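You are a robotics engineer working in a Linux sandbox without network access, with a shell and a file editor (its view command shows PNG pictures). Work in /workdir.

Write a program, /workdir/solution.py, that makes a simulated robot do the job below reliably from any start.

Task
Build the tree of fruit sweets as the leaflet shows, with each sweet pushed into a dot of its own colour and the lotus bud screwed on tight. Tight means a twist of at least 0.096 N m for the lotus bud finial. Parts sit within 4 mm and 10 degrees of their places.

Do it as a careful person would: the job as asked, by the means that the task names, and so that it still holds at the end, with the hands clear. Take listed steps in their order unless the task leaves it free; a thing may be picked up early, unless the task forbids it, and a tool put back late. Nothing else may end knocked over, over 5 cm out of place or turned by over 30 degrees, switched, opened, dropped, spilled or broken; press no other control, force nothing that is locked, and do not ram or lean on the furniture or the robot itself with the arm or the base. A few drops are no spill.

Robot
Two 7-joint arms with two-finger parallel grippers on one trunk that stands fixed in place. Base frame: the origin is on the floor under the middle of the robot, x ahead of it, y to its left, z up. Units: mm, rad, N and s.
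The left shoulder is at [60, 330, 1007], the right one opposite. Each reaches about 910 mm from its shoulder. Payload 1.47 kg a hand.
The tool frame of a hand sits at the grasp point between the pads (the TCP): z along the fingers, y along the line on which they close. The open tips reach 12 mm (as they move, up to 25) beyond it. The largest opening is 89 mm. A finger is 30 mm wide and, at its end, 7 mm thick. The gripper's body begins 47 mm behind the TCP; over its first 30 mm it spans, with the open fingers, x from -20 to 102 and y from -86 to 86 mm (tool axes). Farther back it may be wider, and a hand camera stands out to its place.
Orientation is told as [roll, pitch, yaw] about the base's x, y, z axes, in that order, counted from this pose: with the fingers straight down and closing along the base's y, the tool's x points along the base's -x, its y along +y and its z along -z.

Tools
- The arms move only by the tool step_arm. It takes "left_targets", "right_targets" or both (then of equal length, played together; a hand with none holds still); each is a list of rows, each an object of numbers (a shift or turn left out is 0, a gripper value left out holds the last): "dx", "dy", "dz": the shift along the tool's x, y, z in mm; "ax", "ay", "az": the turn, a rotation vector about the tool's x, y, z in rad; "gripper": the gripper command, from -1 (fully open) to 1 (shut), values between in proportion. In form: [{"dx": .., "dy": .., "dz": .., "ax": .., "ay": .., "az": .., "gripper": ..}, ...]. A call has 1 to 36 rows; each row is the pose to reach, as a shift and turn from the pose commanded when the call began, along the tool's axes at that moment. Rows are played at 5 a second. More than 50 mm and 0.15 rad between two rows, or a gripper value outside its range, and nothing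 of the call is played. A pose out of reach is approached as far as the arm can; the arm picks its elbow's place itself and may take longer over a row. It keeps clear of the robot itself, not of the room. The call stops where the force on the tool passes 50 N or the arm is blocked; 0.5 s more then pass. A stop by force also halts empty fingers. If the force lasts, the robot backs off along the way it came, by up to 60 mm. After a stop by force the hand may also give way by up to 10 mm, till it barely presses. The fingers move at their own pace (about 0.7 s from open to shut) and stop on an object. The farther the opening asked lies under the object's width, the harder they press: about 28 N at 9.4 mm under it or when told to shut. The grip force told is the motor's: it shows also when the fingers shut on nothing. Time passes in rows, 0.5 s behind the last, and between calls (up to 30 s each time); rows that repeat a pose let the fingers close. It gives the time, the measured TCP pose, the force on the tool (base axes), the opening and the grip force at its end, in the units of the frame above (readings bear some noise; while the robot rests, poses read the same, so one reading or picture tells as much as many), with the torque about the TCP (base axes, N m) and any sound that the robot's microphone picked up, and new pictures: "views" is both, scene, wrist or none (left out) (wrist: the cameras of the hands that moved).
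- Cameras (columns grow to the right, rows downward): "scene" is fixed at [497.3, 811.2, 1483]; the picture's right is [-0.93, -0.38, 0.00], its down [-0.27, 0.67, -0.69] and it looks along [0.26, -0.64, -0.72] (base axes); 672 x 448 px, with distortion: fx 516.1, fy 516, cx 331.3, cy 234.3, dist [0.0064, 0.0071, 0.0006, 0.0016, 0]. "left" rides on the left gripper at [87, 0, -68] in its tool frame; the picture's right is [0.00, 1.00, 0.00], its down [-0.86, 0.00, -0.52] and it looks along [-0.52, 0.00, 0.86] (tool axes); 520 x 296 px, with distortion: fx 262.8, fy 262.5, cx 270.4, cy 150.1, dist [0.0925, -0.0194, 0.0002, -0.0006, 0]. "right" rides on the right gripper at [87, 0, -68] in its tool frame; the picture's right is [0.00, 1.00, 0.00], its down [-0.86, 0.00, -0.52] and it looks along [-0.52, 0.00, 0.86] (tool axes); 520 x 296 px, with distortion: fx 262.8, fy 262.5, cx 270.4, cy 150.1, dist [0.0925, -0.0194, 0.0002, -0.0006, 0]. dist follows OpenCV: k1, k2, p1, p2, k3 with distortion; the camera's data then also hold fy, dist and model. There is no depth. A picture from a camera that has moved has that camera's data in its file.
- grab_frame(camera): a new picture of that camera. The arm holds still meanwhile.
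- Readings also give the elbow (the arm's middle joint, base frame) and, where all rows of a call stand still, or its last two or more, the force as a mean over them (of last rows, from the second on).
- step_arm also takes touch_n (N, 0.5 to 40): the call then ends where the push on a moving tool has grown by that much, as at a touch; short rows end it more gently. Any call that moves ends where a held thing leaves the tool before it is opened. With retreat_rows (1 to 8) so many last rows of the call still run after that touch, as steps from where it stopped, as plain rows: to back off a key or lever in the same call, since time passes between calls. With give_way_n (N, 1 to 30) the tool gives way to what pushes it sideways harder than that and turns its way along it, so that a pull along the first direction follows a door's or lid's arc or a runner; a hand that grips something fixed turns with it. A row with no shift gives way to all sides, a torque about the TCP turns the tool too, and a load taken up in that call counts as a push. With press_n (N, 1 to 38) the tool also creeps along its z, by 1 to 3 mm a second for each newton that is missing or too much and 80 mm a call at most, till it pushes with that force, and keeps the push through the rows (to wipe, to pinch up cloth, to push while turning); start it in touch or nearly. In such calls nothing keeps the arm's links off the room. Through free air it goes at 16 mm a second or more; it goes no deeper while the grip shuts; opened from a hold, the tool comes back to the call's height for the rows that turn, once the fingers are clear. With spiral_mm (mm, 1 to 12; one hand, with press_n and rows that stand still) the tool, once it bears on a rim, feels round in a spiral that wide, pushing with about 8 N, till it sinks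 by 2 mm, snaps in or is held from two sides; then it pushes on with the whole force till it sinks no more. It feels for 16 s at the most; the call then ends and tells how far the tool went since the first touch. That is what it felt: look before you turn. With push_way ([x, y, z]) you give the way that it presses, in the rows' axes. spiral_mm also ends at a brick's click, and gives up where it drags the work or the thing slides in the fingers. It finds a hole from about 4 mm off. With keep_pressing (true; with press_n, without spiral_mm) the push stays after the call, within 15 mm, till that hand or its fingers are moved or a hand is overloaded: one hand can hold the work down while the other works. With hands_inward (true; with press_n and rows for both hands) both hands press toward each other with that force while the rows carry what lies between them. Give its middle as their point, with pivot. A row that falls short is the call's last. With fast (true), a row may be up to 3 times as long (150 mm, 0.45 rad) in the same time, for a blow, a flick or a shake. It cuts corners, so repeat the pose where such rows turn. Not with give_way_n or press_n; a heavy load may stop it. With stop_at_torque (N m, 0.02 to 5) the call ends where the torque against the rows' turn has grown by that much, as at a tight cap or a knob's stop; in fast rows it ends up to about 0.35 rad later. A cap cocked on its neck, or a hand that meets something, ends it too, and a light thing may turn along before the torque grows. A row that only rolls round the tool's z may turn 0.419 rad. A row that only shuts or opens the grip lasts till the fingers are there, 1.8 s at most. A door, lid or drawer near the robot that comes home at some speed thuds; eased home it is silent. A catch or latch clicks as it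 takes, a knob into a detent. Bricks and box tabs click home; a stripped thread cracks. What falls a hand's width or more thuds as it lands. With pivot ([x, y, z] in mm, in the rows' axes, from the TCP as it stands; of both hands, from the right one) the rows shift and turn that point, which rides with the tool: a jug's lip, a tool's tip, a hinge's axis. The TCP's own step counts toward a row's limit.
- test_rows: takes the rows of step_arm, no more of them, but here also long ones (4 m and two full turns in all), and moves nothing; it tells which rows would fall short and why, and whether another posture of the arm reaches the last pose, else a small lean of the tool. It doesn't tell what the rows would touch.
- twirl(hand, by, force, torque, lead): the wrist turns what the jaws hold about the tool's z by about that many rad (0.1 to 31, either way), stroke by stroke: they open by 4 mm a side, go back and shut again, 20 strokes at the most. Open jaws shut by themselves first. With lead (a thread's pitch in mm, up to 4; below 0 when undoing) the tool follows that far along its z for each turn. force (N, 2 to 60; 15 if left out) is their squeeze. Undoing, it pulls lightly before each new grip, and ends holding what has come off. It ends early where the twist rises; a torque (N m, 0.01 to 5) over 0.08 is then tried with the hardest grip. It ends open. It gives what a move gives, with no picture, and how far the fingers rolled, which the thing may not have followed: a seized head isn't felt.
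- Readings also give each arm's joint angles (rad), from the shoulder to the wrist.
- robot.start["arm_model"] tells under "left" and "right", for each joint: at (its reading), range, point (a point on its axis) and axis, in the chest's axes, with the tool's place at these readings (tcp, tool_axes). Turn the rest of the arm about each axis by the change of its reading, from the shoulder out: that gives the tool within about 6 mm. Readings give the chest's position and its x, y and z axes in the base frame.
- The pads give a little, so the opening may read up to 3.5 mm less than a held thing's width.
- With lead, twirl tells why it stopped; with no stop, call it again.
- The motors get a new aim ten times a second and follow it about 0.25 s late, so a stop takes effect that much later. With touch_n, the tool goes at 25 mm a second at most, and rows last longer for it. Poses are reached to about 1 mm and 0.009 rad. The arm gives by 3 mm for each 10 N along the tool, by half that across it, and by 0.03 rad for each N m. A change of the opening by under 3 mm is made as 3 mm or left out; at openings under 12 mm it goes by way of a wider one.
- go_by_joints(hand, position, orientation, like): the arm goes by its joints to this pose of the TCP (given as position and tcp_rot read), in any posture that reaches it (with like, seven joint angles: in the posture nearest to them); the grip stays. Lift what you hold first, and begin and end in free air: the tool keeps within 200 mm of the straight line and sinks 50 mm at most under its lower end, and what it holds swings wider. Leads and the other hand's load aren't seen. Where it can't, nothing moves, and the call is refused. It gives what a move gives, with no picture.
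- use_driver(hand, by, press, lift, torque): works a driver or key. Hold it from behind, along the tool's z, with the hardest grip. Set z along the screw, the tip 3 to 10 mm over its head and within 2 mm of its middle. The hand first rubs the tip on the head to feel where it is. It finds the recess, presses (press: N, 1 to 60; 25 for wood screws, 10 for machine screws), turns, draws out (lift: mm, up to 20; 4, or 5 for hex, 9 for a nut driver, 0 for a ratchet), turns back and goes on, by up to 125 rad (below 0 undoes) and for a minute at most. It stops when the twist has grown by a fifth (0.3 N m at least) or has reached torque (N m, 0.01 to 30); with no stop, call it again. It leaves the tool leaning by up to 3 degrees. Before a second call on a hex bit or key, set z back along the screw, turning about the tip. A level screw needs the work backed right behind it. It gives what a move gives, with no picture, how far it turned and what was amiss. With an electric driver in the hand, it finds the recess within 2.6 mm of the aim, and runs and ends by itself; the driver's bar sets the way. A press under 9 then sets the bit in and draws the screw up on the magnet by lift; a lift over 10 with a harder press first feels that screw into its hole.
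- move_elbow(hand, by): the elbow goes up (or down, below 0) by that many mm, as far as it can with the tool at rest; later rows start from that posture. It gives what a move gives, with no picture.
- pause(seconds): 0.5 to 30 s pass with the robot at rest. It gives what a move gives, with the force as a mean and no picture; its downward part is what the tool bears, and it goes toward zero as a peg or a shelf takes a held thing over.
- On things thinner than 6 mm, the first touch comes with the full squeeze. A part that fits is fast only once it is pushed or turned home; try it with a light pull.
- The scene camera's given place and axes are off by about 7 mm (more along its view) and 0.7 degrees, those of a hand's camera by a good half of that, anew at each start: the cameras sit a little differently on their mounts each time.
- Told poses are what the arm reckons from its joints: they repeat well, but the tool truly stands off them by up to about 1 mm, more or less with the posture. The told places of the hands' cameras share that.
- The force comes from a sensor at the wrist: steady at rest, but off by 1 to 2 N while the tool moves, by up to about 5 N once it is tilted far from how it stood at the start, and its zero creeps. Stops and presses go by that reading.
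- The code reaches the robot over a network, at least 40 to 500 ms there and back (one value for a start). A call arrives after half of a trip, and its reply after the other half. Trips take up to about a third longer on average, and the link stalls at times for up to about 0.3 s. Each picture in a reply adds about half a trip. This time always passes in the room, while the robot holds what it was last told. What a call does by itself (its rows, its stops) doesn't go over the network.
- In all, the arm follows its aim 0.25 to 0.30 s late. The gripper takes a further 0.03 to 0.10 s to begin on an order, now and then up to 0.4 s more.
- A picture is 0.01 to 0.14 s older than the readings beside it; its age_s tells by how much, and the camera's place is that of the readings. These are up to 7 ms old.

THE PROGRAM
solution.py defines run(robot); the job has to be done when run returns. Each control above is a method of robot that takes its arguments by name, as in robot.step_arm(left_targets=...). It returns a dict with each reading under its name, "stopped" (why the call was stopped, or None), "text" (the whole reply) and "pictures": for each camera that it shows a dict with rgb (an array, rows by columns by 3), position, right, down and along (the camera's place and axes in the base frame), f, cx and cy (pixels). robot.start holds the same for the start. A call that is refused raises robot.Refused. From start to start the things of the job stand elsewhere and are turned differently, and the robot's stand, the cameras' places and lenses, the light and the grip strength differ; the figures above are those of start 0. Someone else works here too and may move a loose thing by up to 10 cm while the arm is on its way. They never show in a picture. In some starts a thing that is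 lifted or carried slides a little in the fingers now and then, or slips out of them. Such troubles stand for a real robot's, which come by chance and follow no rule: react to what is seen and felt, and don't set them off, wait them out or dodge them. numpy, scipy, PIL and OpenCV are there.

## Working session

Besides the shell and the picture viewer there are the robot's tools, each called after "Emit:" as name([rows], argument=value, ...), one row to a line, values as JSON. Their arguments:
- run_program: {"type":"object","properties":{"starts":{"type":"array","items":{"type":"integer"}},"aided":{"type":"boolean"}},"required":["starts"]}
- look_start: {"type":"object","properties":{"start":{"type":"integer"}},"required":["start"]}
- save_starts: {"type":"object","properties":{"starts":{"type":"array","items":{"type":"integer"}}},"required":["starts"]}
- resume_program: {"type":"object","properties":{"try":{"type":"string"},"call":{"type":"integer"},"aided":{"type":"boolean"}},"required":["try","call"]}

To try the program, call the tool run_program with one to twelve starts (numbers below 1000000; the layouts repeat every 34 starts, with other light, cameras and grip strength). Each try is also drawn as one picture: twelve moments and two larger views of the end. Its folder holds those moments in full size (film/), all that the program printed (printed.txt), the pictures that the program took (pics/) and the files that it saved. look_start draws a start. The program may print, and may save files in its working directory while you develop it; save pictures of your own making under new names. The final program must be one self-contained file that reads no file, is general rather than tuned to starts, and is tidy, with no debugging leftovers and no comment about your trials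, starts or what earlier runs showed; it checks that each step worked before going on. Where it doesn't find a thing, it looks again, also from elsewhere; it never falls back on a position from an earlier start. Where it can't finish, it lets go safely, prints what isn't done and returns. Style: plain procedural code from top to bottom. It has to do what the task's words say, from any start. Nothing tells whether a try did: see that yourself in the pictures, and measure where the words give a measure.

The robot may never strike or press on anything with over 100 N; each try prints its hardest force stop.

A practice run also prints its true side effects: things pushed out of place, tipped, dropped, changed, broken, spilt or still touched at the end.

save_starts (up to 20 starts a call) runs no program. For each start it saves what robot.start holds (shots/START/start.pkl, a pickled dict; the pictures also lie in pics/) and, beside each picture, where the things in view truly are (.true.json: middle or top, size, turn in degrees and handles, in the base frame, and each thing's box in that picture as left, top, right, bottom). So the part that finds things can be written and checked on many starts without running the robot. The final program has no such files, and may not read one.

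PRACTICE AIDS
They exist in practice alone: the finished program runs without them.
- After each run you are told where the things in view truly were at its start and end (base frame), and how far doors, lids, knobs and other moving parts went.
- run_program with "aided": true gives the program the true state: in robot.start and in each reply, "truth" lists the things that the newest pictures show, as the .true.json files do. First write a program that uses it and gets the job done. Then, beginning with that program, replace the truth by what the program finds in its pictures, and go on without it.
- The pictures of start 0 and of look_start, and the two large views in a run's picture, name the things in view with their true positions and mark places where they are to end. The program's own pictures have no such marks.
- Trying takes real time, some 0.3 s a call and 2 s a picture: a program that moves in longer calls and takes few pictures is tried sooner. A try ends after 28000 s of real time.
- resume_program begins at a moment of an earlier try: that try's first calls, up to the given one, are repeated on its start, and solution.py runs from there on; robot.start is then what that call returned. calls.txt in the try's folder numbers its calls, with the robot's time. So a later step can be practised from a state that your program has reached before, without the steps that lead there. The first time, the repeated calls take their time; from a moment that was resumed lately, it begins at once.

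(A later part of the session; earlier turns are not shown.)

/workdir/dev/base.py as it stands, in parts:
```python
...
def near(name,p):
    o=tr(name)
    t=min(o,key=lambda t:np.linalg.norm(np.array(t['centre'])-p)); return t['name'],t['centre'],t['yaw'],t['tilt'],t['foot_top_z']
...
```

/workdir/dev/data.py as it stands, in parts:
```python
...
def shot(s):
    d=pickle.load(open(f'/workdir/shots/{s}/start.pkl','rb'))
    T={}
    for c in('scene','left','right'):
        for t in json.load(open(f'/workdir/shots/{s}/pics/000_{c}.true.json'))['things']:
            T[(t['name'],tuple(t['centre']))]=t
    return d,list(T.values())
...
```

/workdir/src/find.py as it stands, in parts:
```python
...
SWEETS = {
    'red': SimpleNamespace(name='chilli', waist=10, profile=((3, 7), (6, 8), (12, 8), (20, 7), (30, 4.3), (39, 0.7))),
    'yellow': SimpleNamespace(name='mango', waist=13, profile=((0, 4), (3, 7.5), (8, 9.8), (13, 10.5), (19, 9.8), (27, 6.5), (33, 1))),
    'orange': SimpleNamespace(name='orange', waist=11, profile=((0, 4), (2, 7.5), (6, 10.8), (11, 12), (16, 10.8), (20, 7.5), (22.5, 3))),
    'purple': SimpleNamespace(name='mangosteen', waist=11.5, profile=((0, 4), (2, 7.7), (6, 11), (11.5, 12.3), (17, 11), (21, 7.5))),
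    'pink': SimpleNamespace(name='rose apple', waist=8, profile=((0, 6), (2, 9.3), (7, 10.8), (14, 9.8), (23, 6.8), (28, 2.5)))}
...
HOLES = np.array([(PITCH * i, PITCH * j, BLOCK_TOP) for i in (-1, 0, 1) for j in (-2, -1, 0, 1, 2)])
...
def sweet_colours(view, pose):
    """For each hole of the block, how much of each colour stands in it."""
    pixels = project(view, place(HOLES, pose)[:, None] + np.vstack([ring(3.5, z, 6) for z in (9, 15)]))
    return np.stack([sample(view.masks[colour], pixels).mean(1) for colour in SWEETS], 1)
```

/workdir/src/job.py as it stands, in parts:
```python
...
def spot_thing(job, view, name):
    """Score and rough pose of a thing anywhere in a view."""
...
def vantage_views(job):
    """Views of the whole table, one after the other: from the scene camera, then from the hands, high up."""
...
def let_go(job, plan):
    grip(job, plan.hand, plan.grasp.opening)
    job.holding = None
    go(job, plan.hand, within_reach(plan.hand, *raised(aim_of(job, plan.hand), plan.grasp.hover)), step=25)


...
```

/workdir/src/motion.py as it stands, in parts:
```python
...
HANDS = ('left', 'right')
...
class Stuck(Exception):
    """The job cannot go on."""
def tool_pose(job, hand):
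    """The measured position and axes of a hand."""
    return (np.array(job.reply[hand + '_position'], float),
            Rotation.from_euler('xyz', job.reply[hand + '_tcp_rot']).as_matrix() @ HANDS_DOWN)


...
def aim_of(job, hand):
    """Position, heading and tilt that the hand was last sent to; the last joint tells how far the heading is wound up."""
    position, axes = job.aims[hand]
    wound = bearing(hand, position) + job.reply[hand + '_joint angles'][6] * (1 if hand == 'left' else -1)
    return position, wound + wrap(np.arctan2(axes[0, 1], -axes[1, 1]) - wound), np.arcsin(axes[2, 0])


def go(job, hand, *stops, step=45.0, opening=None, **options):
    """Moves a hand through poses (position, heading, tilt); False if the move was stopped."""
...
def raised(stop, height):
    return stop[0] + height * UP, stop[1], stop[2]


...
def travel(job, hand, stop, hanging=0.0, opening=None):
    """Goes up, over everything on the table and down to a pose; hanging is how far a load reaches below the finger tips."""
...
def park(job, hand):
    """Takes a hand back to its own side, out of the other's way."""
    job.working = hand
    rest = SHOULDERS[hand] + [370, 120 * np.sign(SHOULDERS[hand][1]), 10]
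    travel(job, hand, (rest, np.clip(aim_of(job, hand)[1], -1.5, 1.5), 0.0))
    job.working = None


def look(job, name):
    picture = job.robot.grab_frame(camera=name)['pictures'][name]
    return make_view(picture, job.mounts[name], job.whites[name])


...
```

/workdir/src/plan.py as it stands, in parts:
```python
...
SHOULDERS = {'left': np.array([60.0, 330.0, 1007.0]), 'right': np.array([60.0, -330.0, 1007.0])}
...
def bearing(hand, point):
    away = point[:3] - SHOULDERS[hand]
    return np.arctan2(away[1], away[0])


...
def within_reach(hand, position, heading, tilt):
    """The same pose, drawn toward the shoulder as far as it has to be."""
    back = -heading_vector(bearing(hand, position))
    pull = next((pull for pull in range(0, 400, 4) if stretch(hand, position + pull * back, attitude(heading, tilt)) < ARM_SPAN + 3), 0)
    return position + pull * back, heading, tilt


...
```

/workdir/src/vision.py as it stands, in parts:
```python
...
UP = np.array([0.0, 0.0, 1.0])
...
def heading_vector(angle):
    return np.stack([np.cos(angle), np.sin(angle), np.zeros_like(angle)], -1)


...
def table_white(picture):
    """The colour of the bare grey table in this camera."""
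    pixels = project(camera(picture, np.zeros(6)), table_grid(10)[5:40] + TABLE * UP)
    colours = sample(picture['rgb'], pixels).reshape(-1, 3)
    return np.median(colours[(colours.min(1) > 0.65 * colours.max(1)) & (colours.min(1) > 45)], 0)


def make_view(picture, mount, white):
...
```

```bash
cd /workdir && cat src/job.py dev/wrap.py dev/build.py dev/t4.py dev/data.py
```

```text
from motion import *
#--
LEVELS = {name: TABLE + PLATE_HEIGHT + POST * index for index, name in enumerate(TIERS)}
GOOD_MATCH = 0.6


def spot_thing(job, view, name):
    """Score and rough pose of a thing anywhere in a view."""
    pattern, turns = pattern_of(job, name)
    known = job.things.get(name, np.array([0, 0, TABLE, 0]))
    allowed = None
    if name == 'bud':
        prints = footprints(job, ['bud'])
        allowed = lambda grid: np.float32(room_at(grid, prints) > 8)
    score, pose = best_match(view, pattern, known[2], turns, allowed)
    if pose is not None and name != 'block':
        pose[3] = known[3] + (wrap(pose[3] - known[3], THIRD) if name in TIERS else 0)
    return score, pose


def note_pose(job, name, pose):
    """Takes a thing's new pose; the parts of the tree move together."""
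    old = job.things[name].copy()
    for part in job.tree if name in job.tree else [name]:
        job.things[part] = job.things[part] + (pose - old) * [1, 1, 0, 1]


def vantage_views(job):
    """Views of the whole table, one after the other: from the scene camera, then from the hands, high up."""
    yield look(job, 'scene')
    for hand, y in (('left', 300), ('right', -80), ('left', 80), ('left', 520), ('right', -280)):
        if not job.holding:
            for turn in (0.0, 1.5 * np.sign(-SHOULDERS[hand][1])):
                spot = np.array([760.0, y, 1020.0])
                travel(job, hand, within_reach(hand, spot, bearing(hand, spot) + turn, 0.6 if turn == 0 else 0.0), opening=89)
                yield look(job, hand)


def search(job, name, views=()):
    """Finds a thing wherever it stands, in these views or else in new ones."""
    found = [(*spot_thing(job, view, name), view) for view in views]
    fresh = vantage_views(job)
    while max((score for score, _, _ in found), default=0) < GOOD_MATCH:
        view = next(fresh, None)
        if view is None:
            raise Stuck(f'the {name} is nowhere to be seen')
        found.append((*spot_thing(job, view, name), view))
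    _, pose, view = max(found, key=lambda match: match[0] + 0.15 * (match[2].picture['rgb'].shape[0] < 400))
    job.things.setdefault(name, pose)
    note_pose(job, name, pose)
    return view


def see_closely(job, hand, name):
    """Measures a thing from where the hand is; True if it stands where it was thought to."""
    view, old = look(job, hand), job.things[name].copy()
    job.view = view
    marks = len(marks_of(job, name))
    pose, agreed = measure(job, view, name, old)
    if agreed < min(2, marks):
        score, rough = spot_thing(job, view, name)
        if score > 0.35:
            pose, agreed = measure(job, view, name, rough)
        if agreed < min(2, marks):
            search(job, name, [view])
            return False
    note_pose(job, name, pose)
    return distance(pose, old) < 10 and abs(wrap(pose[3] - old[3])) < 0.1


def survey(job):
    """Finds every part and tells the sweets by their colours."""
    views = [make_view(picture, job.mounts[name], job.whites[name]) for name, picture in job.robot.start['pictures'].items()]
    for name in ('pedestal', *TIERS, 'block', 'bud'):
        search(job, name, views)
    votes = np.zeros((len(HOLES), len(SWEETS)))
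    for view in itertools.chain(views, vantage_views(job)):
        score, pose = spot_thing(job, view, 'block')
        if score > 0.85 and distance(pose, job.things['block']) < 30:
            pose[3] = job.things['block'][3] + wrap(pose[3] - job.things['block'][3], np.pi)
            votes += sweet_colours(view, pose)
        ranked = np.sort(votes)
        if (np.bincount(votes.argmax(1), minlength=len(SWEETS)) == 3).all() and (ranked[:, -1] - ranked[:, -2] > 0.3).all():
            job.sweets = {('block', index): list(SWEETS)[kind] for index, kind in enumerate(votes.argmax(1))}
            return
    raise Stuck('the sweets in the block cannot be told apart')


def calibrate(job, hand):
    """Finds how a hand's camera sits on its mount by turning the hand over the large tier's dots."""
    name = 'large tier'
    for attempt in range(3):
        centre = job.things[name][:3]
        position = within_reach(hand, centre + 150 * UP - 25 * heading_vector(bearing(hand, centre)), 0.0, 0.0)[0]
        pictures = []
        for turn in (2.4, 1.2, 0.0, -1.2):
            travel(job, hand, (position, bearing(hand, position) + turn * (1 if hand == 'right' else -1), 0.0), opening=89)
            pictures.append(look(job, hand).picture)
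        seen = []
        for picture, part in itertools.product(pictures, TIERS):
            view = make_view(picture, job.mounts[hand], job.whites[hand])
            score, pose = spot_thing(job, view, part)
            if score > 0.3 and distance(pose, job.things[part]) < 45:
                pose, agreed = measure(job, view, part, pose)
                seen += [(picture, part, point, pixel) for point, pixel in sightings(job, view, part, pose, 2.5) if agreed > 1]
        parts = sorted({part for _, part, _, _ in seen})

        def unpack(x):
            return x[:6] * [5, 5, 5, 0.008, 0.008, 0.008], {
                part: job.things[part] + np.insert(x[6 + 3 * k:9 + 3 * k], 2, 0) * [40, 40, 0, 0.5] for k, part in enumerate(parts)}

        def errors(x):
            mount, poses = unpack(x)
            views = {id(picture): camera(picture, mount) for picture in pictures}
            return np.r_[np.ravel([project(views[id(picture)], place(point, poses[part])) - pixel
                                   for picture, part, point, pixel in seen]), 0.4 * x]

        fit = least_squares(errors, np.zeros(6 + 3 * len(parts)), loss='soft_l1', f_scale=0.6)
        good = np.hypot(*fit.fun[:2 * len(seen)].reshape(-1, 2).T) < 2
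        if len({id(mark[0]) for mark, fits in zip(seen, good) if fits}) >= 3 and good.sum() >= 9 and good.mean() > 0.85:
            job.mounts[hand], poses = unpack(fit.x)
            for part, pose in poses.items():
                note_pose(job, part, pose)
            return
        search(job, name, [make_view(pictures[-1], job.mounts[hand], job.whites[hand])])
    raise Stuck(f'the {hand} camera cannot be calibrated')


def hover(job, plan, foot, heading):
    travel(job, plan.hand, raised(tool_at(plan.grasp, foot, heading, plan.tilt), plan.grasp.hover), opening=plan.grasp.opening)


def holds(job, plan):
    return -4.5 < opening_of(job, plan.hand) - plan.grasp.width < 2.5


def take(job, plan, foot):
    """Lowers the open fingers round a thing and shuts them; if they do not get it, they open and rise again."""
    stop = tool_at(plan.grasp, foot, plan.pick, plan.tilt)
    if lower(job, plan.hand, stop, plan.grasp.hover - 22, 5) < 2.5:
        grip(job, plan.hand, 0)
        if holds(job, plan):
            job.holding = plan
            return True
    let_go(job, plan)
    return False


def let_go(job, plan):
    grip(job, plan.hand, plan.grasp.opening)
    job.holding = None
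    go(job, plan.hand, within_reach(plan.hand, *raised(aim_of(job, plan.hand), plan.grasp.hover)), step=25)


def approach(job, name, make_plan, foot_of):
    """Brings the open hand over a thing, planning anew whenever it turns out to stand elsewhere."""
    for attempt in range(6):
        plan = make_plan()
        if plan.cost == np.inf:
            search(job, name)
            plan = make_plan()
            if plan.cost == np.inf:
                raise Stuck(f'no hand can get at the {name}')
        hover(job, plan, foot_of(), plan.pick)
        if see_closely(job, plan.hand, name):
            return plan
    raise Stuck(f'the {name} cannot be made out from close by')


def move_aside(job, name, site):
    """Stands the small tier or the bud out of the tree's way."""
    for attempt in range(3):
        berth = choose_berth(job, name, site)
        plan = approach(job, name, lambda: plan_move(['left'], part_grasp(name), job.things[name], berth, solids(job, [name])),
                        lambda: job.things[name])
        if take(job, plan, job.things[name]):
            pose = job.things.pop(name)
            stop = tool_at(plan.grasp, berth, plan.put, plan.tilt)
            travel(job, plan.hand, raised(stop, 15), hanging=25)
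            lower(job, plan.hand, raised(stop, -1), 16, 6)
            job.things[name] = np.r_[berth, pose[3] + plan.put - plan.pick]
            let_go(job, plan)
            see_closely(job, plan.hand, name)
            if distance(job.things[name], berth) < 20:
                return
    raise Stuck(f'the {name} cannot be moved out of the way')


def see_pedestal(job, hand):
    """Measures the pedestal and the turn of its peg; True if it stands as was thought."""
    there = see_closely(job, hand, 'pedestal')
    pose = job.things['pedestal']
    turn, clear = peg_turn(job.view, pose)
    change = wrap(turn - pose[3], THIRD)
    if there and clear > 0.25:
        pose[3] += change
    return there and clear > 0.25 and abs(change) < 0.12


def stand_pedestal(job):
    """Step 1: the pedestal goes to where both arms can work on it."""
    grasp = part_grasp('pedestal')
    for attempt in range(8):
        site = choose_site(job)
        for name, need in BERTHS.items():
            if distance(site, job.things[name]) < need - 6:
                move_aside(job, name, site)
        pose = job.things['pedestal']
        picks = pose[3] + np.pi / 6 + np.arange(-6, 7) * np.pi / 3
        plan = plan_move(['left'], grasp, pose, site, solids(job, ['pedestal']), picks=picks)
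        if plan.cost == np.inf:
            raise Stuck('the pedestal is out of reach')
        hover(job, plan, pose, plan.pick)
        if not see_pedestal(job, 'left'):
            continue
        pose = job.things['pedestal']
        if distance(pose, site) < 14:
            job.tree = ['pedestal']
            return
        plan.pick = pose[3] + np.pi / 6 + np.pi / 3 * round((plan.pick - pose[3] - np.pi / 6) * 3 / np.pi)
        corner, _ = choose_route(job, site)
        if take(job, plan, pose):
            way = [tool_at(grasp, foot + 8 * UP, heading, plan.tilt)
                   for foot, heading in ((pose[:3], plan.pick), (corner, (plan.pick + plan.put) / 2), (site, plan.put))]
            go(job, 'left', way[0], step=3) and go(job, 'left', *way[1:], step=14)
            position, heading, tilt = aim_of(job, 'left')
            foot = position - tool_at(grasp, np.zeros(3), heading, tilt)[0]
            job.things['pedestal'] = np.array([*foot[:2], TABLE, pose[3] + heading - plan.pick])
            if holds(job, plan):
                go(job, 'left', tool_at(grasp, job.things['pedestal'], heading, tilt), step=3)
            let_go(job, plan)
    raise Stuck('the pedestal does not get to its place')


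def settle(job, plan, foot, heading, travel_in, tries):
    """Lowers the held thing until it is home; where it bears on a rim, it tries the places and turns beside it."""
    hand, grasp = plan.hand, plan.grasp
    for ahead, aside, turn in tries:
        stop = tool_at(grasp, foot[:3] + ahead * heading_vector(heading) + aside * heading_vector(heading + np.pi / 2),
                       heading + turn, plan.tilt)
        go(job, hand, raised(stop, travel_in + 4), step=15)
        for push in range(3):
            short = lower(job, hand, raised(stop, -2.5), travel_in + 6, 6) - 2.5
            if not holds(job, plan):
                return False
            if short < 1.8:
                return True
            if short > travel_in - 5:
                break
            sideways = force_on(job, hand) * [1, 1, 0]
            stop = (stop[0] + np.clip(0.3 * sideways, -1.5, 1.5), *stop[1:])
            go(job, hand, raised(stop, short + 1.5))
        go(job, hand, raised(aim_of(job, hand), travel_in + 4 - short), step=6)
    return False


def stack_tier(job, name):
    """Steps 2, 4 and 6: a tier goes onto the three-sided peg at the top of the tree."""
    below, grasp = job.tree[-1], part_grasp(name)

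    def make_plan():
        seat = np.array([*job.things[below][:2], LEVELS[name]])
        return plan_move(HANDS if below != 'pedestal' else ['left'], grasp, job.things[name], seat, solids(job, [name]),
                         turn=wrap(job.things[below][3] - job.things[name][3], THIRD))

    for attempt in range(4):
        plan = approach(job, name, make_plan, lambda: job.things[name])
        if not take(job, plan, job.things[name]):
            continue
        source, top = job.things.pop(name), job.things[below]
        heading = plan.put + wrap(top[3] - source[3] - plan.put + plan.pick, THIRD)
        seat = np.array([*top[:2], LEVELS[name], source[3] + heading - plan.pick])
        go(job, plan.hand, raised(aim_of(job, plan.hand), 12), step=6)
        look(job, plan.hand)
        travel(job, plan.hand, raised(tool_at(grasp, seat, heading, plan.tilt), 30), hanging=25)
        look(job, plan.hand)
        tries = [(0, 0, 0), (0, 0, 0.1), (0, 0, -0.1), (2, 0, 0), (-2, 0, 0), (0, 2, 0), (0, -2, 0)]
        if holds(job, plan) and settle(job, plan, seat, heading, PEG, tries):
            job.things[name] = seat
            job.tree.append(name)
            let_go(job, plan)
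            if see_closely(job, plan.hand, name):
                return
        raise Stuck(f'the {name} does not go onto its peg')
    raise Stuck(f'the {name} cannot be picked up')


def plan_sweet(job, dot):
    """The best way to bring any sweet of the dot's colour to it."""
    colour = TIERS[dot[0]].dots[dot[1]]
    plans = []
    for hole in [spot for spot, its in job.sweets.items() if its == colour and spot[0] == 'block']:
        plans.append(plan_move(HANDS, sweet_grasp(colour), position_of(job, hole), position_of(job, dot), solids(job, [hole])))
        plans[-1].hole = hole
    return min(plans, key=lambda plan: plan.cost)


def plant_sweet(job, dot):
    name, colour = dot[0], TIERS[dot[0]].dots[dot[1]]
    for attempt in range(4):
        plans = []
        plan = approach(job, 'block', lambda: plans.append(plan_sweet(job, dot)) or plans[-1], lambda: position_of(job, plans[-1].hole))
        if not take(job, plan, position_of(job, plan.hole)):
            continue
        del job.sweets[plan.hole]
        look(job, plan.hand)
        go(job, plan.hand, raised(aim_of(job, plan.hand), PIN + 6), step=7)
        stop = tool_at(plan.grasp, position_of(job, dot), plan.put, plan.tilt)
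        travel(job, plan.hand, raised(stop, plan.grasp.hover + 10), hanging=PIN + 4)
        if not holds(job, plan):
            look(job, plan.hand); look(job, 'scene')
            raise Stuck('a sweet was dropped')
        see_closely(job, plan.hand, name)
        tries = [(0, 0, 0), (3, 0, 0), (-3, 0, 0), (0, 3, 0), (0, -3, 0), (6, 0, 0), (-6, 0, 0)]
        if settle(job, plan, position_of(job, dot), plan.put, PIN, tries):
            job.sweets[dot] = colour
            let_go(job, plan)
            look(job, plan.hand)
            return
        look(job, plan.hand); look(job, 'scene')
        raise Stuck(f'a {SWEETS[colour].name} does not go into its dot')
    raise Stuck(f'no {SWEETS[colour].name} can be picked up')


def fill_tier(job, name):
    """Steps 3, 5 and 7: a sweet goes into each dot of its colour, first those that the left hand reaches best."""
    dots = [(name, index) for index in range(len(TIERS[name].dots))]
    for dot in sorted(dots, key=lambda dot: -distance(position_of(job, dot), SHOULDERS['right'])):
        plant_sweet(job, dot)


def screw_bud(job):
    """Step 8: the bud goes onto the stud and is turned tight."""
    grasp, name = part_grasp('bud'), 'small tier'
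    seat_of = lambda: job.things[name][:3] + (POST + 6.7) * UP
    for attempt in range(4):
        plan = approach(job, 'bud', lambda: plan_move(['left'], grasp, job.things['bud'], seat_of(), solids(job, ['bud'])), lambda: job.things['bud'])
        if not take(job, plan, job.things['bud']):
            continue
        job.things.pop('bud')
        look(job, 'left')
        travel(job, 'left', raised(tool_at(grasp, seat_of(), plan.put, plan.tilt), 40), hanging=10)
        see_closely(job, 'left', name)
        tries = [(0, 0, 0), (2, 0, 0), (-2, 0, 0), (0, 2, 0), (0, -2, 0)]
        ok = holds(job, plan) and settle(job, plan, seat_of(), plan.put, 6, tries)
        look(job, 'left')
        let_go(job, plan)
        look(job, 'left')
        return


def run(robot):
    job = SimpleNamespace(robot=robot, reply=robot.start, things={}, sweets={}, tree=[], holding=None, working=None,
                          mounts={name: np.zeros(6) for name in robot.start['pictures']},
                          whites={name: table_white(picture) for name, picture in robot.start['pictures'].items()})
    job.aims = {hand: tool_pose(job, hand) for hand in HANDS}
    try:
        survey(job)
        park(job, 'right')
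        calibrate(job, 'left')
        stand_pedestal(job)
        for name in TIERS:
            stack_tier(job, name)
            if name == 'large tier':
                calibrate(job, 'right')
            fill_tier(job, name)
        screw_bud(job)
    except Stuck as trouble:
        print('Not done:', trouble)


# ---- development wrapper
import pickle, time, traceback, copy
np.set_printoptions(suppress=True, precision=1, linewidth=220)
LOG = []
DEV = SimpleNamespace(job=None, t0=time.time(), n=0)
def _truth(r):
    return r.get('truth') or []
class Spy:
    def __init__(s, robot): s.r = robot; s.start = robot.start; s.Refused = robot.Refused; LOG.append(('start', {}, robot.start, None))
    def __getattr__(s, name):
        def call(**kw):
            r = getattr(s.r, name)(**kw); DEV.n += 1; j = DEV.job
            st = None if j is None else copy.deepcopy(dict(things=j.things, sweets=j.sweets, mounts=j.mounts, tree=j.tree, holding=j.holding, whites=j.whites))
            LOG.append((name, kw, r, st))
            if name != 'grab_frame':
                h = kw.get('hand') or ('left' if 'left_targets' in kw else 'right')
                rows = kw.get(h + '_targets', [])
                print(f"  #{DEV.n} {r['time']:.1f} {h[0]} {len(rows)}", np.array(r[h + '_position']), np.degrees(r[h + '_tcp_rot']), 'F', r[h + '_force'], 'T', r[h + '_ft_torque'][2], 'w', r[h + '_gripper_width'], r[h + '_grasp_force'], 'touch' if 'touch_n' in kw else '', r['stopped'] or '', *[l for l in r['text'].split('\n') if l.startswith(('sound', 'heard', 'micro', 'note'))])
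            else:
                print(f"  #{DEV.n} look", kw['camera'], *[f"[{t['name']} {t['centre']} yaw {t['yaw']} tilt {t['tilt']} foot {t['foot_top_z'][0]}]" for t in _truth(r) if t['tilt'] > 1 or j is not None and j.holding is not None and np.linalg.norm(np.array(t['centre']) - tool_pose(j, j.holding.hand)[0]) < 36])
            return r
        return call
def _trace(name, after=None):
    f = globals()[name]
    def g(job, *a, **k):
        DEV.job = job
        print(f'> {name}', *[x for x in a if isinstance(x, (str, tuple))], f'real {time.time() - DEV.t0:.0f}')
        out = f(job, *a, **k)
        if after: after(job, out, *a)
        return out
    globals()[name] = g
def _cmp(job, name):
    T = _truth(LOG[-1][2]); p = job.things.get(name)
    if p is None: return ''
    if name == 'block':
        e = [np.array(min(T, key=lambda t: distance(t['centre'], position_of(job, s)))['centre'][:2]) - position_of(job, s)[:2] for s in job.sweets if s[0] == 'block' and T]
        e = [x for x in e if np.hypot(*x) < 15]
        return f'{p[:3]} {np.degrees(p[3]):.1f} err {-np.mean(e, 0) if e else None}'
    t = [t for t in T if name.split()[0] in t['name']]
    return f'{p[:3]} {np.degrees(p[3]):.1f}' + (f" err {p[:2] - t[0]['centre'][:2]} {(np.degrees(p[3]) - t[0]['yaw'] - 30) % 120 - 60:.1f} foot {t[0]['foot_top_z'][0]}" if t else '')
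for _n in ('survey', 'stand_pedestal', 'stack_tier', 'plant_sweet', 'screw_bud', 'move_aside'): _trace(_n)
_trace('calibrate', lambda job, out, hand: print('  mount', job.mounts[hand] * [1, 1, 1, 1e3, 1e3, 1e3]))
_trace('see_closely', lambda job, out, hand, name: print('  =', out, _cmp(job, name)))
_trace('see_pedestal', lambda job, out, hand: print('  =', out, _cmp(job, 'pedestal')))
_trace('search', lambda job, out, name, *a: print('  =', job.things[name]))
_trace('settle', lambda job, out, plan, *a: print('  =', out, plan.hand, f'tilt {np.degrees(plan.tilt):.0f}'))
_run = run
def run(robot):
    try: _run(Spy(robot))
    except Exception: traceback.print_exc(file=__import__('sys').stdout)
    finally:
        print('real', time.time() - DEV.t0); pickle.dump(LOG, open('log.pkl', 'wb'))
import sys,os
parts=[open('/workdir/src/vision.py').read().rstrip('\n')]
for n in('find','plan','motion','job'):
    parts.append(open(f'/workdir/src/{n}.py').read().split('#--\n',1)[1].rstrip('\n'))
s='\n\n\n'.join(parts)+'\n'
for f in sys.argv[1:]: s+=open(f'/workdir/dev/{f}.py').read()
open('/workdir/solution.py','w').write(s);compile(s,'solution.py','exec')
import sys,pickle,time;sys.path[:0]=['src','dev']
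from job import *
import job as J
from data import *
np.set_printoptions(suppress=True,precision=0,linewidth=220)
def nov(job):
    print('NEEDS MORE VIEWS'); return
    yield
J.vantage_views=nov
for s in map(int,sys.argv[1:]):
    d,T=shot(s)
    job=SimpleNamespace(robot=SimpleNamespace(start=d),things={},sweets={},tree=[],holding=None,mounts={n:np.zeros(6) for n in d['pictures']},whites={n:table_white(p) for n,p in d['pictures'].items()})
    try: survey(job)
    except Stuck as e: print(s,e);continue
    site=choose_site(job)
    print(s,*[job.things[n][:2]-one(T,n.split()[0])['centre'][:2] for n in('pedestal',*TIERS)],job.things['block'][:2],job.things['bud'][:2],''.join(c[0] if c!='pink' else 'k' for c in job.sweets.values()),'site',site[:2],*[(n,choose_berth(job,n,site)[:2]) for n,need in BERTHS.items() if distance(site,job.things[n])<need-6])
import pickle,json,glob,numpy as np
def shot(s):
    d=pickle.load(open(f'/workdir/shots/{s}/start.pkl','rb'))
    T={}
    for c in('scene','left','right'):
        for t in json.load(open(f'/workdir/shots/{s}/pics/000_{c}.true.json'))['things']:
            T[(t['name'],tuple(t['centre']))]=t
    return d,list(T.values())
def one(T,n):
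    o=[t for t in T if n in t['name']]
    return o[0] if o else None
```

```bash
cd /workdir && cat > dev/t5.py <<'EOF'
import sys,pickle,time;sys.path[:0]=['src','dev']
from job import *
from data import *
np.set_printoptions(suppress=True,precision=1,linewidth=220)
for s in map(int,sys.argv[1:]):
    d,T=shot(s)
    job=SimpleNamespace(robot=SimpleNamespace(start=d),things={},sweets={},tree=[],holding=None,mounts={n:np.zeros(6) for n in d['pictures']},whites={n:table_white(p) for n,p in d['pictures'].items()})
    sw=np.array([t['centre'] for t in T if any(k in t['name'] for k in('chilli','mango','orange','rose'))])
    out=[s,len(sw),(sw.min(0)+sw.max(0))[:2]/2]
    for n,p in d['pictures'].items():
        v=make_view(p,job.mounts[n],job.whites[n])
        sc,pose=spot_thing(job,v,'block')
        votes=sweet_colours(v,pose)
        out+=[n[0],round(sc,2),pose[:2],round(np.degrees(pose[3])),''.join('ryopk'[k] for k in votes.argmax(1)),round(float((np.sort(votes)[:,-1]-np.sort(votes)[:,-2]).min()),2)]
    print(*out)
EOF
(python dev/t5.py $(seq 0 16) > /tmp/a.txt &  python dev/t5.py $(seq 17 33) > /tmp/b.txt; wait); cat /tmp/a.txt /tmp/b.txt
```

```text
0 12 [625.  -61.5] s 1.02 [639. -73.] 3 kykykorkyorrrko 0.19 r 0.97 [621. -58.] 3 pypykorkyorkrpo 0.61 l 0.87 [618. -28.] 3 ypykyrkyoykrpoy 0.0
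1 12 [ 614.5 -142. ] s 1.01 [ 627. -139.] -4 kykykorryorkrko 0.06 r 1.0 [ 615. -139.] -4 pypykorkyorkrpo 0.76 l 0.78 [ 630. -112.] -4 ypykyrkyorkrpyy 0.0
2 12 [ 630.  -106.5] s 0.99 [618. -91.] -4 kykykorryorrrko 0.1 r 0.99 [ 633. -106.] -7 pypykorkyorkrpo 0.55 l 0.82 [642. -64.] -4 yyykyrkyyykrryr 0.0
3 12 [ 609.  -110.5] s 1.01 [ 615. -121.] 3 kykykorryorrrko 0.04 r 1.0 [ 603. -106.] 3 pypykorkyorkrpo 0.8 l 0.9 [606. -70.] 3 rpykyrkyoykrpoy 0.0
4 12 [ 610.  -151.5] s 1.01 [ 609. -145.] 6 kykykorryorrrko 0.1 r 1.01 [ 603. -154.] 6 pypykorkyorkrpo 0.42 l 0.9 [ 603. -112.] 6 ykykyrkyoykrkyy 0.03
5 12 [626. -91.] s 1.01 [639. -85.] 10 kypykorkyorkrpo 0.1 r 0.88 [627. -88.] 6 pypyrorkyrrkrpo 0.0 l 0.91 [ 633. -106.] 6 pypykorkyorkrpo 0.17
6 12 [ 608.5 -127. ] s 0.99 [ 606. -148.] 3 pypykorkyorkrpo 0.31 r 0.97 [ 603. -130.] 3 pypykorkyorkrpo 0.66 l 0.92 [ 621. -133.] 3 pypykorkyorkrpo 0.04
7 12 [ 598.  -117.5] s 0.98 [ 591. -115.] -1 pypykorkyorkrpo 0.59 r 1.0 [ 600. -109.] -4 pypykorkyorkrpo 0.74 l 0.79 [648. -37.] -90 yyyyykoorpyykrr 0.0
8 12 [ 622.  -118.5] s 1.01 [ 615. -118.] 10 pypykorkyorkrpo 0.79 r 1.0 [ 612. -118.] 6 pypykorkyorkrpo 0.69 l 0.95 [ 630. -124.] 10 kypykorkyorkrpo 0.05
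9 12 [601.5 -81.5] s 1.01 [615. -91.] -4 kykykorryorkrko 0.2 r 0.99 [600. -73.] -4 pypykorkyorkrpo 0.66 l 0.93 [609. -88.] -4 kykykorkyorkrpo 0.1
10 12 [ 614.  -147.5] s 1.01 [ 624. -181.] -4 pykykorkyorkrko 0.06 r 0.95 [ 621. -148.] -4 pypykorkyorkrpo 0.52 l 0.8 [ 621. -151.] -1 rykykrrkyorkrpo 0.0
11 12 [ 616.  -122.5] s 1.02 [ 615. -142.] 6 kykykorkyorkrpo 0.04 r 1.01 [ 618. -118.] 6 pypykorkyorkrpo 0.74 l 0.92 [ 609. -133.] 10 kypykorkyorkrpo 0.13
12 12 [ 604.5 -143.5] s 1.01 [ 594. -169.] 3 kykykorkyorkrko 0.03 r 1.0 [ 597. -142.] 3 pypykorkyorkrpo 0.74 l 0.92 [ 606. -103.] 3 ypykyrkyoykrpoy 0.05
13 12 [ 618.5 -147.5] s 1.01 [ 618. -166.] -7 kykykorkyorkrko 0.09 r 0.93 [ 624. -145.] -11 pypykorkyorkrpo 0.12 l 0.87 [ 624. -115.] -7 ypykyrkyoykrpry 0.0
14 12 [616.  -95.5] s 0.85 [ 615. -142.] -11 rpyprrorkyrrkrp 0.0 r 0.94 [609. -88.] -14 pypykorkyorkrpo 0.41 l 0.82 [639.  38.] -11 ykyrryoyrypoyyy 0.0
15 12 [ 606.5 -114. ] s 1.01 [ 609. -142.] -1 kykykorkyorkrpo 0.02 r 0.96 [ 606. -115.] -4 pypykorkyorkrpo 0.27 l 0.92 [609. -79.] 3 ypykyrkyoykrpoy 0.13
16 12 [621.5 -71.5] s 0.98 [624. -82.] 3 pypykorkyorkrko 0.01 r 0.98 [624. -70.] 3 pypykorkyorkrpo 0.43 l 0.9 [630. -34.] 3 ykykyrkyoykrror 0.0
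17 12 [ 637.5 -108. ] s 1.01 [645. -97.] 3 kykyrorryorrrko 0.37 r 1.0 [ 624. -109.] 3 pypykorkyorkrpo 0.62 l 0.91 [ 642. -109.] 3 kykykorryorkryo 0.02
18 12 [622.  -96.5] s 1.01 [624. -91.] -4 pypykorkyorkrpo 0.81 r 0.99 [615. -88.] -7 pypykorkyorkrpo 0.69 l 0.9 [630. -61.] -4 ypykyrkyoykrpoy 0.05
19 12 [ 626. -160.] s 1.01 [ 642. -139.] 3 kykykorryorrrko 0.13 r 1.01 [ 624. -163.] 3 pypykorkyorkrpo 0.75 l 0.91 [ 642. -124.] 3 ykykyrkyoykrpoy 0.06
20 12 [609.  -83.5] s 1.02 [627. -91.] 3 kykykorkyorrrko 0.07 r 0.98 [612. -82.] -1 pypykorkyorkrpo 0.37 l 0.9 [618. -85.] 3 kykykorkyorkrpo 0.04
21 12 [ 621.5 -164.5] s 0.98 [ 630. -169.] -4 pypykorkyorkrpo 0.49 r 0.99 [ 615. -157.] -4 pypykorkyorkrpo 0.74 l 0.85 [ 642. -136.] -7 ypykyrkyoykrkyy 0.01
22 12 [592.  -95.5] s 1.01 [588. -94.] -1 pypykorkyorkrpo 0.24 r 0.93 [600. -88.] -1 rypykorkyorkrpo 0.0 l 0.93 [ 594. -100.] -1 pypykorkyorkrpo 0.22
23 12 [ 620.  -126.5] s 1.01 [ 618. -133.] -1 kykykorkyorkrko 0.02 r 0.97 [ 624. -124.] -1 pypykorkyorkrpo 0.33 l 0.8 [ 627. -133.] -1 ryyykorkyorkrrr 0.0
24 12 [ 622.  -120.5] s 1.0 [ 618. -127.] -11 pypykorkyorkrpo 0.77 r 0.97 [ 621. -115.] -14 pypykorkyorkrpo 0.72 l 0.94 [ 615. -115.] -11 pypykorkyorkrpo 0.57
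25 12 [ 610.5 -145. ] s 1.02 [ 615. -142.] -4 pypykorkyorkrko 0.01 r 0.99 [ 606. -139.] -1 pypykorkyorkrpo 0.59 l 0.79 [ 630. -112.] -4 rkykyrryoykrpor 0.0
26 12 [615.  -79.5] s 1.0 [627. -67.] -7 pykykorryorkrko 0.03 r 0.96 [615. -79.] -7 pypykorkyorkrpo 0.16 l 0.93 [615. -49.] -4 ypykyrkyoykrpoy 0.11
27 12 [601.5 -90. ] s 0.99 [609. -97.] -4 pypykorkyorkrko 0.19 r 0.99 [597. -91.] -1 pypykorkyorkrpo 0.71 l 0.93 [591. -88.] -1 pypykorkyorkypo 0.04
28 12 [ 632.5 -123. ] s 1.0 [ 630. -115.] 6 pypykorkyorkrpo 0.72 r 0.99 [ 627. -121.] 6 pypykorkyorkrpo 0.7 l 0.94 [ 633. -124.] 6 pykykorkyorkrko 0.04
29 12 [623.5 -99. ] s 0.97 [ 645. -109.] -7 pypykorkyorkrpo 0.63 r 0.98 [621. -91.] -7 pypykorkyorkrpo 0.3 l 0.87 [645. -61.] -11 ykykyrkyoykrkor 0.0
30 12 [ 621. -103.] s 0.99 [ 612. -112.] -11 pykykorryorkrko 0.29 r 0.89 [ 621. -100.] -7 pypykorkyrrkrpr 0.0 l 0.95 [ 621. -106.] -7 pypykorkyorkrpo 0.0
31 12 [596.    8.5] s 1.0 [609.  59.] -4 ykyryrkyoykrkoy 0.03 r 0.92 [597.  11.] -4 pypykorkyorkrro 0.0 l 0.94 [597.   5.] -1 pypykorkyorkrpo 0.25
32 12 [ 625.5 -127.5] s 0.97 [ 630. -163.] -4 kykykorryorkrpo 0.01 r 0.96 [ 627. -118.] -7 pypykorkyorkrpo 0.55 l 0.89 [ 645. -100.] -7 ykykyrkyoykrpyy 0.07
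33 12 [ 629.5 -126. ] s 0.98 [ 624. -112.] -7 pypykorkyorkrpo 0.66 r 0.99 [ 618. -127.] -7 pypykorkyorkrpo 0.66 l 0.89 [ 627. -133.] -7 pypykorkyorkrpo 0.38
```

View /workdir/start0/pics/000_scene.png

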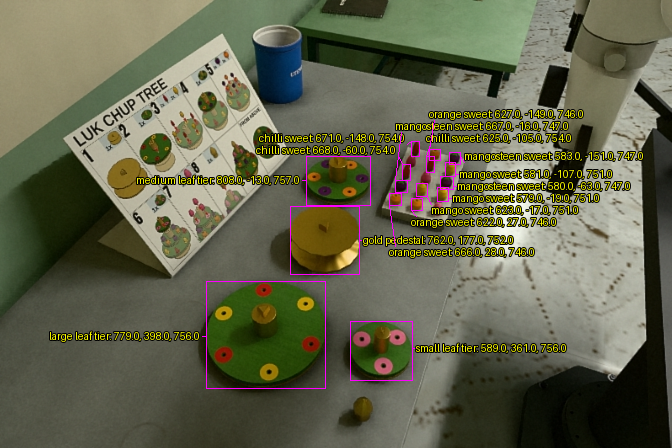

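```bash
cd /workdir && ls runs && for r in runs/00[789]_start0; do echo == $r; grep -n -i -B1 -A3 "twirl\|twist" $r/printed.txt | cut -c1-420 | head -70; done; cat dev/e6.py
```

```text
003_start8
004_start0
005_start0
006_start0
007_start0
008_start0
009_start0
== runs/007_start0
== runs/008_start0
24-[{'name': 'lotus bud finial', 'centre': [607.0, 175.0, 981.0], 'size': [29.0, 29.0, 48.0], 'yaw': 25.0, 'tilt': 0, 'foot_top_z': [957.0, 1006.0]}]
25:328.4 twirl l [606.8 175.3 991.4] err None None F [0.3, 0.5, 0.1] T [-0.07, 0.04, 0.01] w 41.6 0.0 ['fingers rolled: 6.283', 'strokes: 3']
26-time: 328.4
27-left_position: [606.8, 175.3, 991.4]
28-left_tcp_rot: [-0.005, 0.002, 0.75]
--
49-[{'name': 'lotus bud finial', 'centre': [607.0, 175.0, 980.0], 'size': [29.0, 29.0, 48.0], 'yaw': 26.0, 'tilt': 0, 'foot_top_z': [956.0, 1004.0]}] [{'name': 'small leaf tier', 'centre': [607.0, 175.0, 928.0], 'size': [100.0, 100.0, 72.0], 'yaw': -84.0, 'tilt': 0, 'foot_top_z': [892.0, 964.0]}] [{'name': 'gold pedestal', 'centre': [606.0, 175.0, 752.0], 'size': [134.0, 134.0, 65.0], 'yaw': -79.0, 'tilt': 0, 'foot_t
50:356.0 twirl l [605.8 174.5 990.3] err None None F [0.1, 0.4, -0.1] T [-0.07, 0.01, 0.01] w 41.6 0.0 ['fingers rolled: 6.283', 'strokes: 3']
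51-[-0.001, 0.005, 0.752]
52-[{'name': 'lotus bud finial', 'centre': [607.0, 175.0, 979.0], 'size': [29.0, 29.0, 48.0], 'yaw': 27.0, 'tilt': 0, 'foot_top_z': [955.0, 1003.0]}] [{'name': 'small leaf tier', 'centre': [607.0, 175.0, 928.0], 'size': [100.0, 100.0, 72.0], 'yaw': -84.0, 'tilt': 0, 'foot_top_z': [892.0, 964.0]}] [{'name': 'gold pedestal', 'centre': [606.0, 175.0, 752.0], 'size': [134.0, 134.0, 65.0], 'yaw': -79.0, 'tilt': 0, 'foot_t
53:383.8 twirl l [607.1 174.7 989.8] err None None F [0.0, 0.4, -0.2] T [-0.06, -0.01, 0.01] w 41.6 0.1 ['fingers rolled: 6.283', 'strokes: 3']
54-[0.009, 0.012, 0.756]
55-[{'name': 'lotus bud finial', 'centre': [607.0, 175.0, 978.0], 'size': [29.0, 29.0, 48.0], 'yaw': 28.0, 'tilt': 0, 'foot_top_z': [954.0, 1002.0]}] [{'name': 'small leaf tier', 'centre': [607.0, 175.0, 928.0], 'size': [100.0, 100.0, 72.0], 'yaw': -84.0, 'tilt': 0, 'foot_top_z': [892.0, 964.0]}] [{'name': 'gold pedestal', 'centre': [606.0, 175.0, 752.0], 'size': [134.0, 134.0, 65.0], 'yaw': -79.0, 'tilt': 0, 'foot_t
== runs/009_start0
1-Mon Dec 28 07:40:48 2026
2:442.9 twirl l [607.3 174.8 990.4] err None None F [0.0, 0.1, 0.0] T [-0.02, -0.01, 0.0] w 41.9 0.1 ['fingers rolled: 13.998', 'strokes: 6']
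3-904]
4-right_force: [0.1, 0.2, -0.2]
5-right_mean force: [0.03, 0.17, -0.13]
--
15-None [{'name': 'small leaf tier', 'centre': [606.0, 175.0, 928.0], 'size': [100.0, 100.0, 72.0], 'yaw': -87.0, 'tilt': 0, 'foot_top_z': [892.0, 964.0]}] [{'name': 'medium leaf tier', 'centre': [606.0, 175.0, 868.0], 'size': [140.0, 140.0, 73.0], 'yaw': -85.0, 'tilt': 0, 'foot_top_z': [832.0, 905.0]}] [{'name': 'large leaf tier', 'centre': [606.0, 175.0, 808.0], 'size': [200.0, 200.0, 73.0], 'yaw': -82.0, 'tilt': 0
16:455.4 twirl l [607.1 174.9 990.5] err None None F [-0.1, 0.3, -0.1] T [-0.04, -0.03, 0.01] w 41.9 0.1 ['fingers rolled: 0.017', 'strokes: 2', 'stopped: the twist at the wrist rose to the torque asked for']
17-.15, -0.16]
18-right_ft_torque: [-0.01, 0.02, 0.02]
19-right_gripper_width: 70.0
--
26-strokes: 2
27:stopped: the twist at the wrist rose to the torque asked for [0.024, -0.021, 2.253] 304.5553410053253
28-None [{'name': 'small leaf tier', 'centre': [606.0, 175.0, 928.0], 'size': [100.0, 100.0, 72.0], 'yaw': -85.0, 'tilt': 0, 'foot_top_z': [892.0, 964.0]}] [{'name': 'medium leaf tier', 'centre': [606.0, 175.0, 868.0], 'size': [140.0, 140.0, 73.0], 'yaw': -84.0, 'tilt': 0, 'foot_top_z': [832.0, 905.0]}] [{'name': 'large leaf tier', 'centre': [606.0, 175.0, 808.0], 'size': [200.0, 200.0, 73.0], 'yaw': -82.0, 'tilt': 0
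29-456.7 grip l [607.1 175.  990.5] err [0.  0.1 0. ] [0. 0. 0.] F [-0.1, 0.2, -0.1] T [-0.05, -0.01, 0.01] w 28.1 27.4 []
30-458.3 pause l [607.1 175.  990.5] err None None F [-0.1, 0.1, -0.1] T [-0.04, -0.02, 0.0] w 28.1 27.8 []
def run(robot):
    begin(robot)
    try:
        L='left'
        t0=time.time(); print(time.ctime())
        for i in range(2):
            r=note(robot.twirl(hand=L,by=14,lead=1.0,torque=.14,force=20)); show('twirl',L,r); print(r['text'][-400:], r['left_tcp_rot'],time.time()-t0)
            snap('right'); print(tr('bud'),tr('small'),tr('medium'),tr('large'),tr('pedestal'),time.time()-t0)
            if r['stopped'] or r['fingers rolled']<13.9: break
        S.cmd[L]=pose(r,L)
        y=r['left_tcp_rot'][2]
        grip(L,0); pause(L)
        for i in range(1,12):
            go(L,None,rot(y-.03*i),'tw',hold=4); print(S.last.get('left_mean force'))
            if S.last['left_ft_torque'][2]>.2: break
        snap('right'); print(tr('bud'),tr('small'),tr('medium'),tr('large'),tr('pedestal'),time.time()-t0)
        print(time.ctime())
    finally: dump()
```

```bash
cd /workdir && tail -22 runs/009_start0/printed.txt | cut -c1-330 && python - <<'EOF'
import re
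p='src/job.py'; s=open(p).read()
a=s.index('def vantage_views'); b=s.index('def search')
s=s[:a]+'''def vantage_views(job, near=None):
    """Views from on high, one after the other: of a place first, if one is given, then of the whole table."""
    spots = [np.array([720.0, y, 1020.0]) for y in (300, -80, 80, 520, -280)]
    for spot in spots if near is None else [np.array([*near[:2], 930.0])] + spots:
        hand = HANDS[int(spot[1] < 40)]
        for turn, tilt, back in ((0.0, 0.5, 0), (1.2 * np.sign(-SHOULDERS[hand][1]), 0.0, 50)):
            if not job.holding:
                heading = bearing(hand, spot) + turn
                travel(job, hand, within_reach(hand, spot - (85 - back) * heading_vector(heading), heading, tilt), opening=89)
                yield look(job, hand)
    yield look(job, 'scene')


'''+s[b:]
a=s.index("    votes = np.zeros((len(HOLES)"); b=s.index("    raise Stuck('the sweets in the block")
s=s[:a]+'''    for view in itertools.chain(views, vantage_views(job, job.things['block'])):
        score, pose = spot_thing(job, view, 'block')
        votes = sweet_colours(view, pose)
        ranked = np.sort(votes)
        if (np.bincount(votes.argmax(1), minlength=len(SWEETS)) == 3).all() and (ranked[:, -1] - ranked[:, -2] > 0.25).all():
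            job.things['block'] = pose
            job.sweets = {('block', index): list(SWEETS)[kind] for index, kind in enumerate(votes.argmax(1))}
            return
'''+s[b:]
s=s.replace('''        let_go(job, plan)
        look(job, 'left')
        return
''','''        let_go(job, plan)
        look(job, 'left')
        break
    top = seat_of() + 27 * UP
    for attempt in range(12):
        heading = bearing('left', top)
        go(job, 'left', (top + 30 * UP, heading, 0.0), opening=44) if attempt == 0 else None
        go(job, 'left', (top - min(attempt, 6) * UP, heading, 0.0), step=10)
        job.reply = job.robot.twirl(hand='left', by=6.3, force=20, torque=0.15, lead=1.0)
        job.aims['left'] = tool_pose(job, 'left')
        print(job.reply['text'][-160:])
        if job.reply['stopped']:
            break
    go(job, 'left', raised(aim_of(job, 'left'), 50), opening=60)
    look(job, 'left')
    park(job, 'left')
    look(job, 'scene')
''')
open(p,'w').write(s)
EOF
python dev/build.py wrap
```

```text
.15, -0.16]
right_ft_torque: [-0.01, 0.02, 0.02]
right_gripper_width: 70.0
right_grasp_force: 0.1
right_joint angles: [-0.244, 0.478, 1.042, 1.806, -0.504, 0.623, -3.06]
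right_elbow: [225.0, -323.9, 1254.9]
chest position: [0.2, -0.1, 1007.0]
chest axes: [[1.0, 0.0, 0.0], [0.0, 1.0, 0.0], [0.0, 0.0, 1.0]]
fingers rolled: 0.017
strokes: 2
stopped: the twist at the wrist rose to the torque asked for [0.024, -0.021, 2.253] 304.5553410053253
None [{'name': 'small leaf tier', 'centre': [606.0, 175.0, 928.0], 'size': [100.0, 100.0, 72.0], 'yaw': -85.0, 'tilt': 0, 'foot_top_z': [892.0, 964.0]}] [{'name': 'medium leaf tier', 'centre': [606.0, 175.0, 868.0], 'size': [140.0, 140.0, 73.0], 'yaw': -84.0, 'tilt': 0, 'foot_top_z': [832.0, 905.0]}] [{'name': 'large leaf tier',
456.7 grip l [607.1 175.  990.5] err [0.  0.1 0. ] [0. 0. 0.] F [-0.1, 0.2, -0.1] T [-0.05, -0.01, 0.01] w 28.1 27.4 []
458.3 pause l [607.1 175.  990.5] err None None F [-0.1, 0.1, -0.1] T [-0.04, -0.02, 0.0] w 28.1 27.8 []
460.0 tw l [606.  174.6 990.7] err [-1.1 -0.3  0.2] [-1.87  7.38  1.01] F [-1.7, -0.6, 0.5] T [-0.12, 0.19, 0.02] w 28.1 28.3 []
[-1.58, -0.47, 0.53]
461.7 tw l [606.4 174.7 990.7] err [-0.7 -0.2  0.2] [-0.5   5.81  8.01] F [-1.8, -1.1, 0.3] T [-0.1, 0.2, 0.11] w 28.1 27.7 []
[-1.73, -1.1, 0.31]
463.4 tw l [606.9 175.  990.8] err [-0.2  0.1  0.3] [-0.03  3.61 10.  ] F [-1.6, -1.0, 0.2] T [-0.14, 0.17, 0.23] w 28.1 28.1 []
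[-1.59, -1.07, 0.27]
None [{'name': 'small leaf tier', 'centre': [607.0, 175.0, 928.0], 'size': [100.0, 100.0, 72.0], 'yaw': -88.0, 'tilt': 0, 'foot_top_z': [892.0, 964.0]}] [{'name': 'medium leaf tier', 'centre': [607.0, 175.0, 869.0], 'size': [140.0, 140.0, 73.0], 'yaw': -85.0, 'tilt': 0, 'foot_top_z': [832.0, 906.0]}] [{'name': 'large leaf tier',
Mon Dec 28 07:46:45 2026
```

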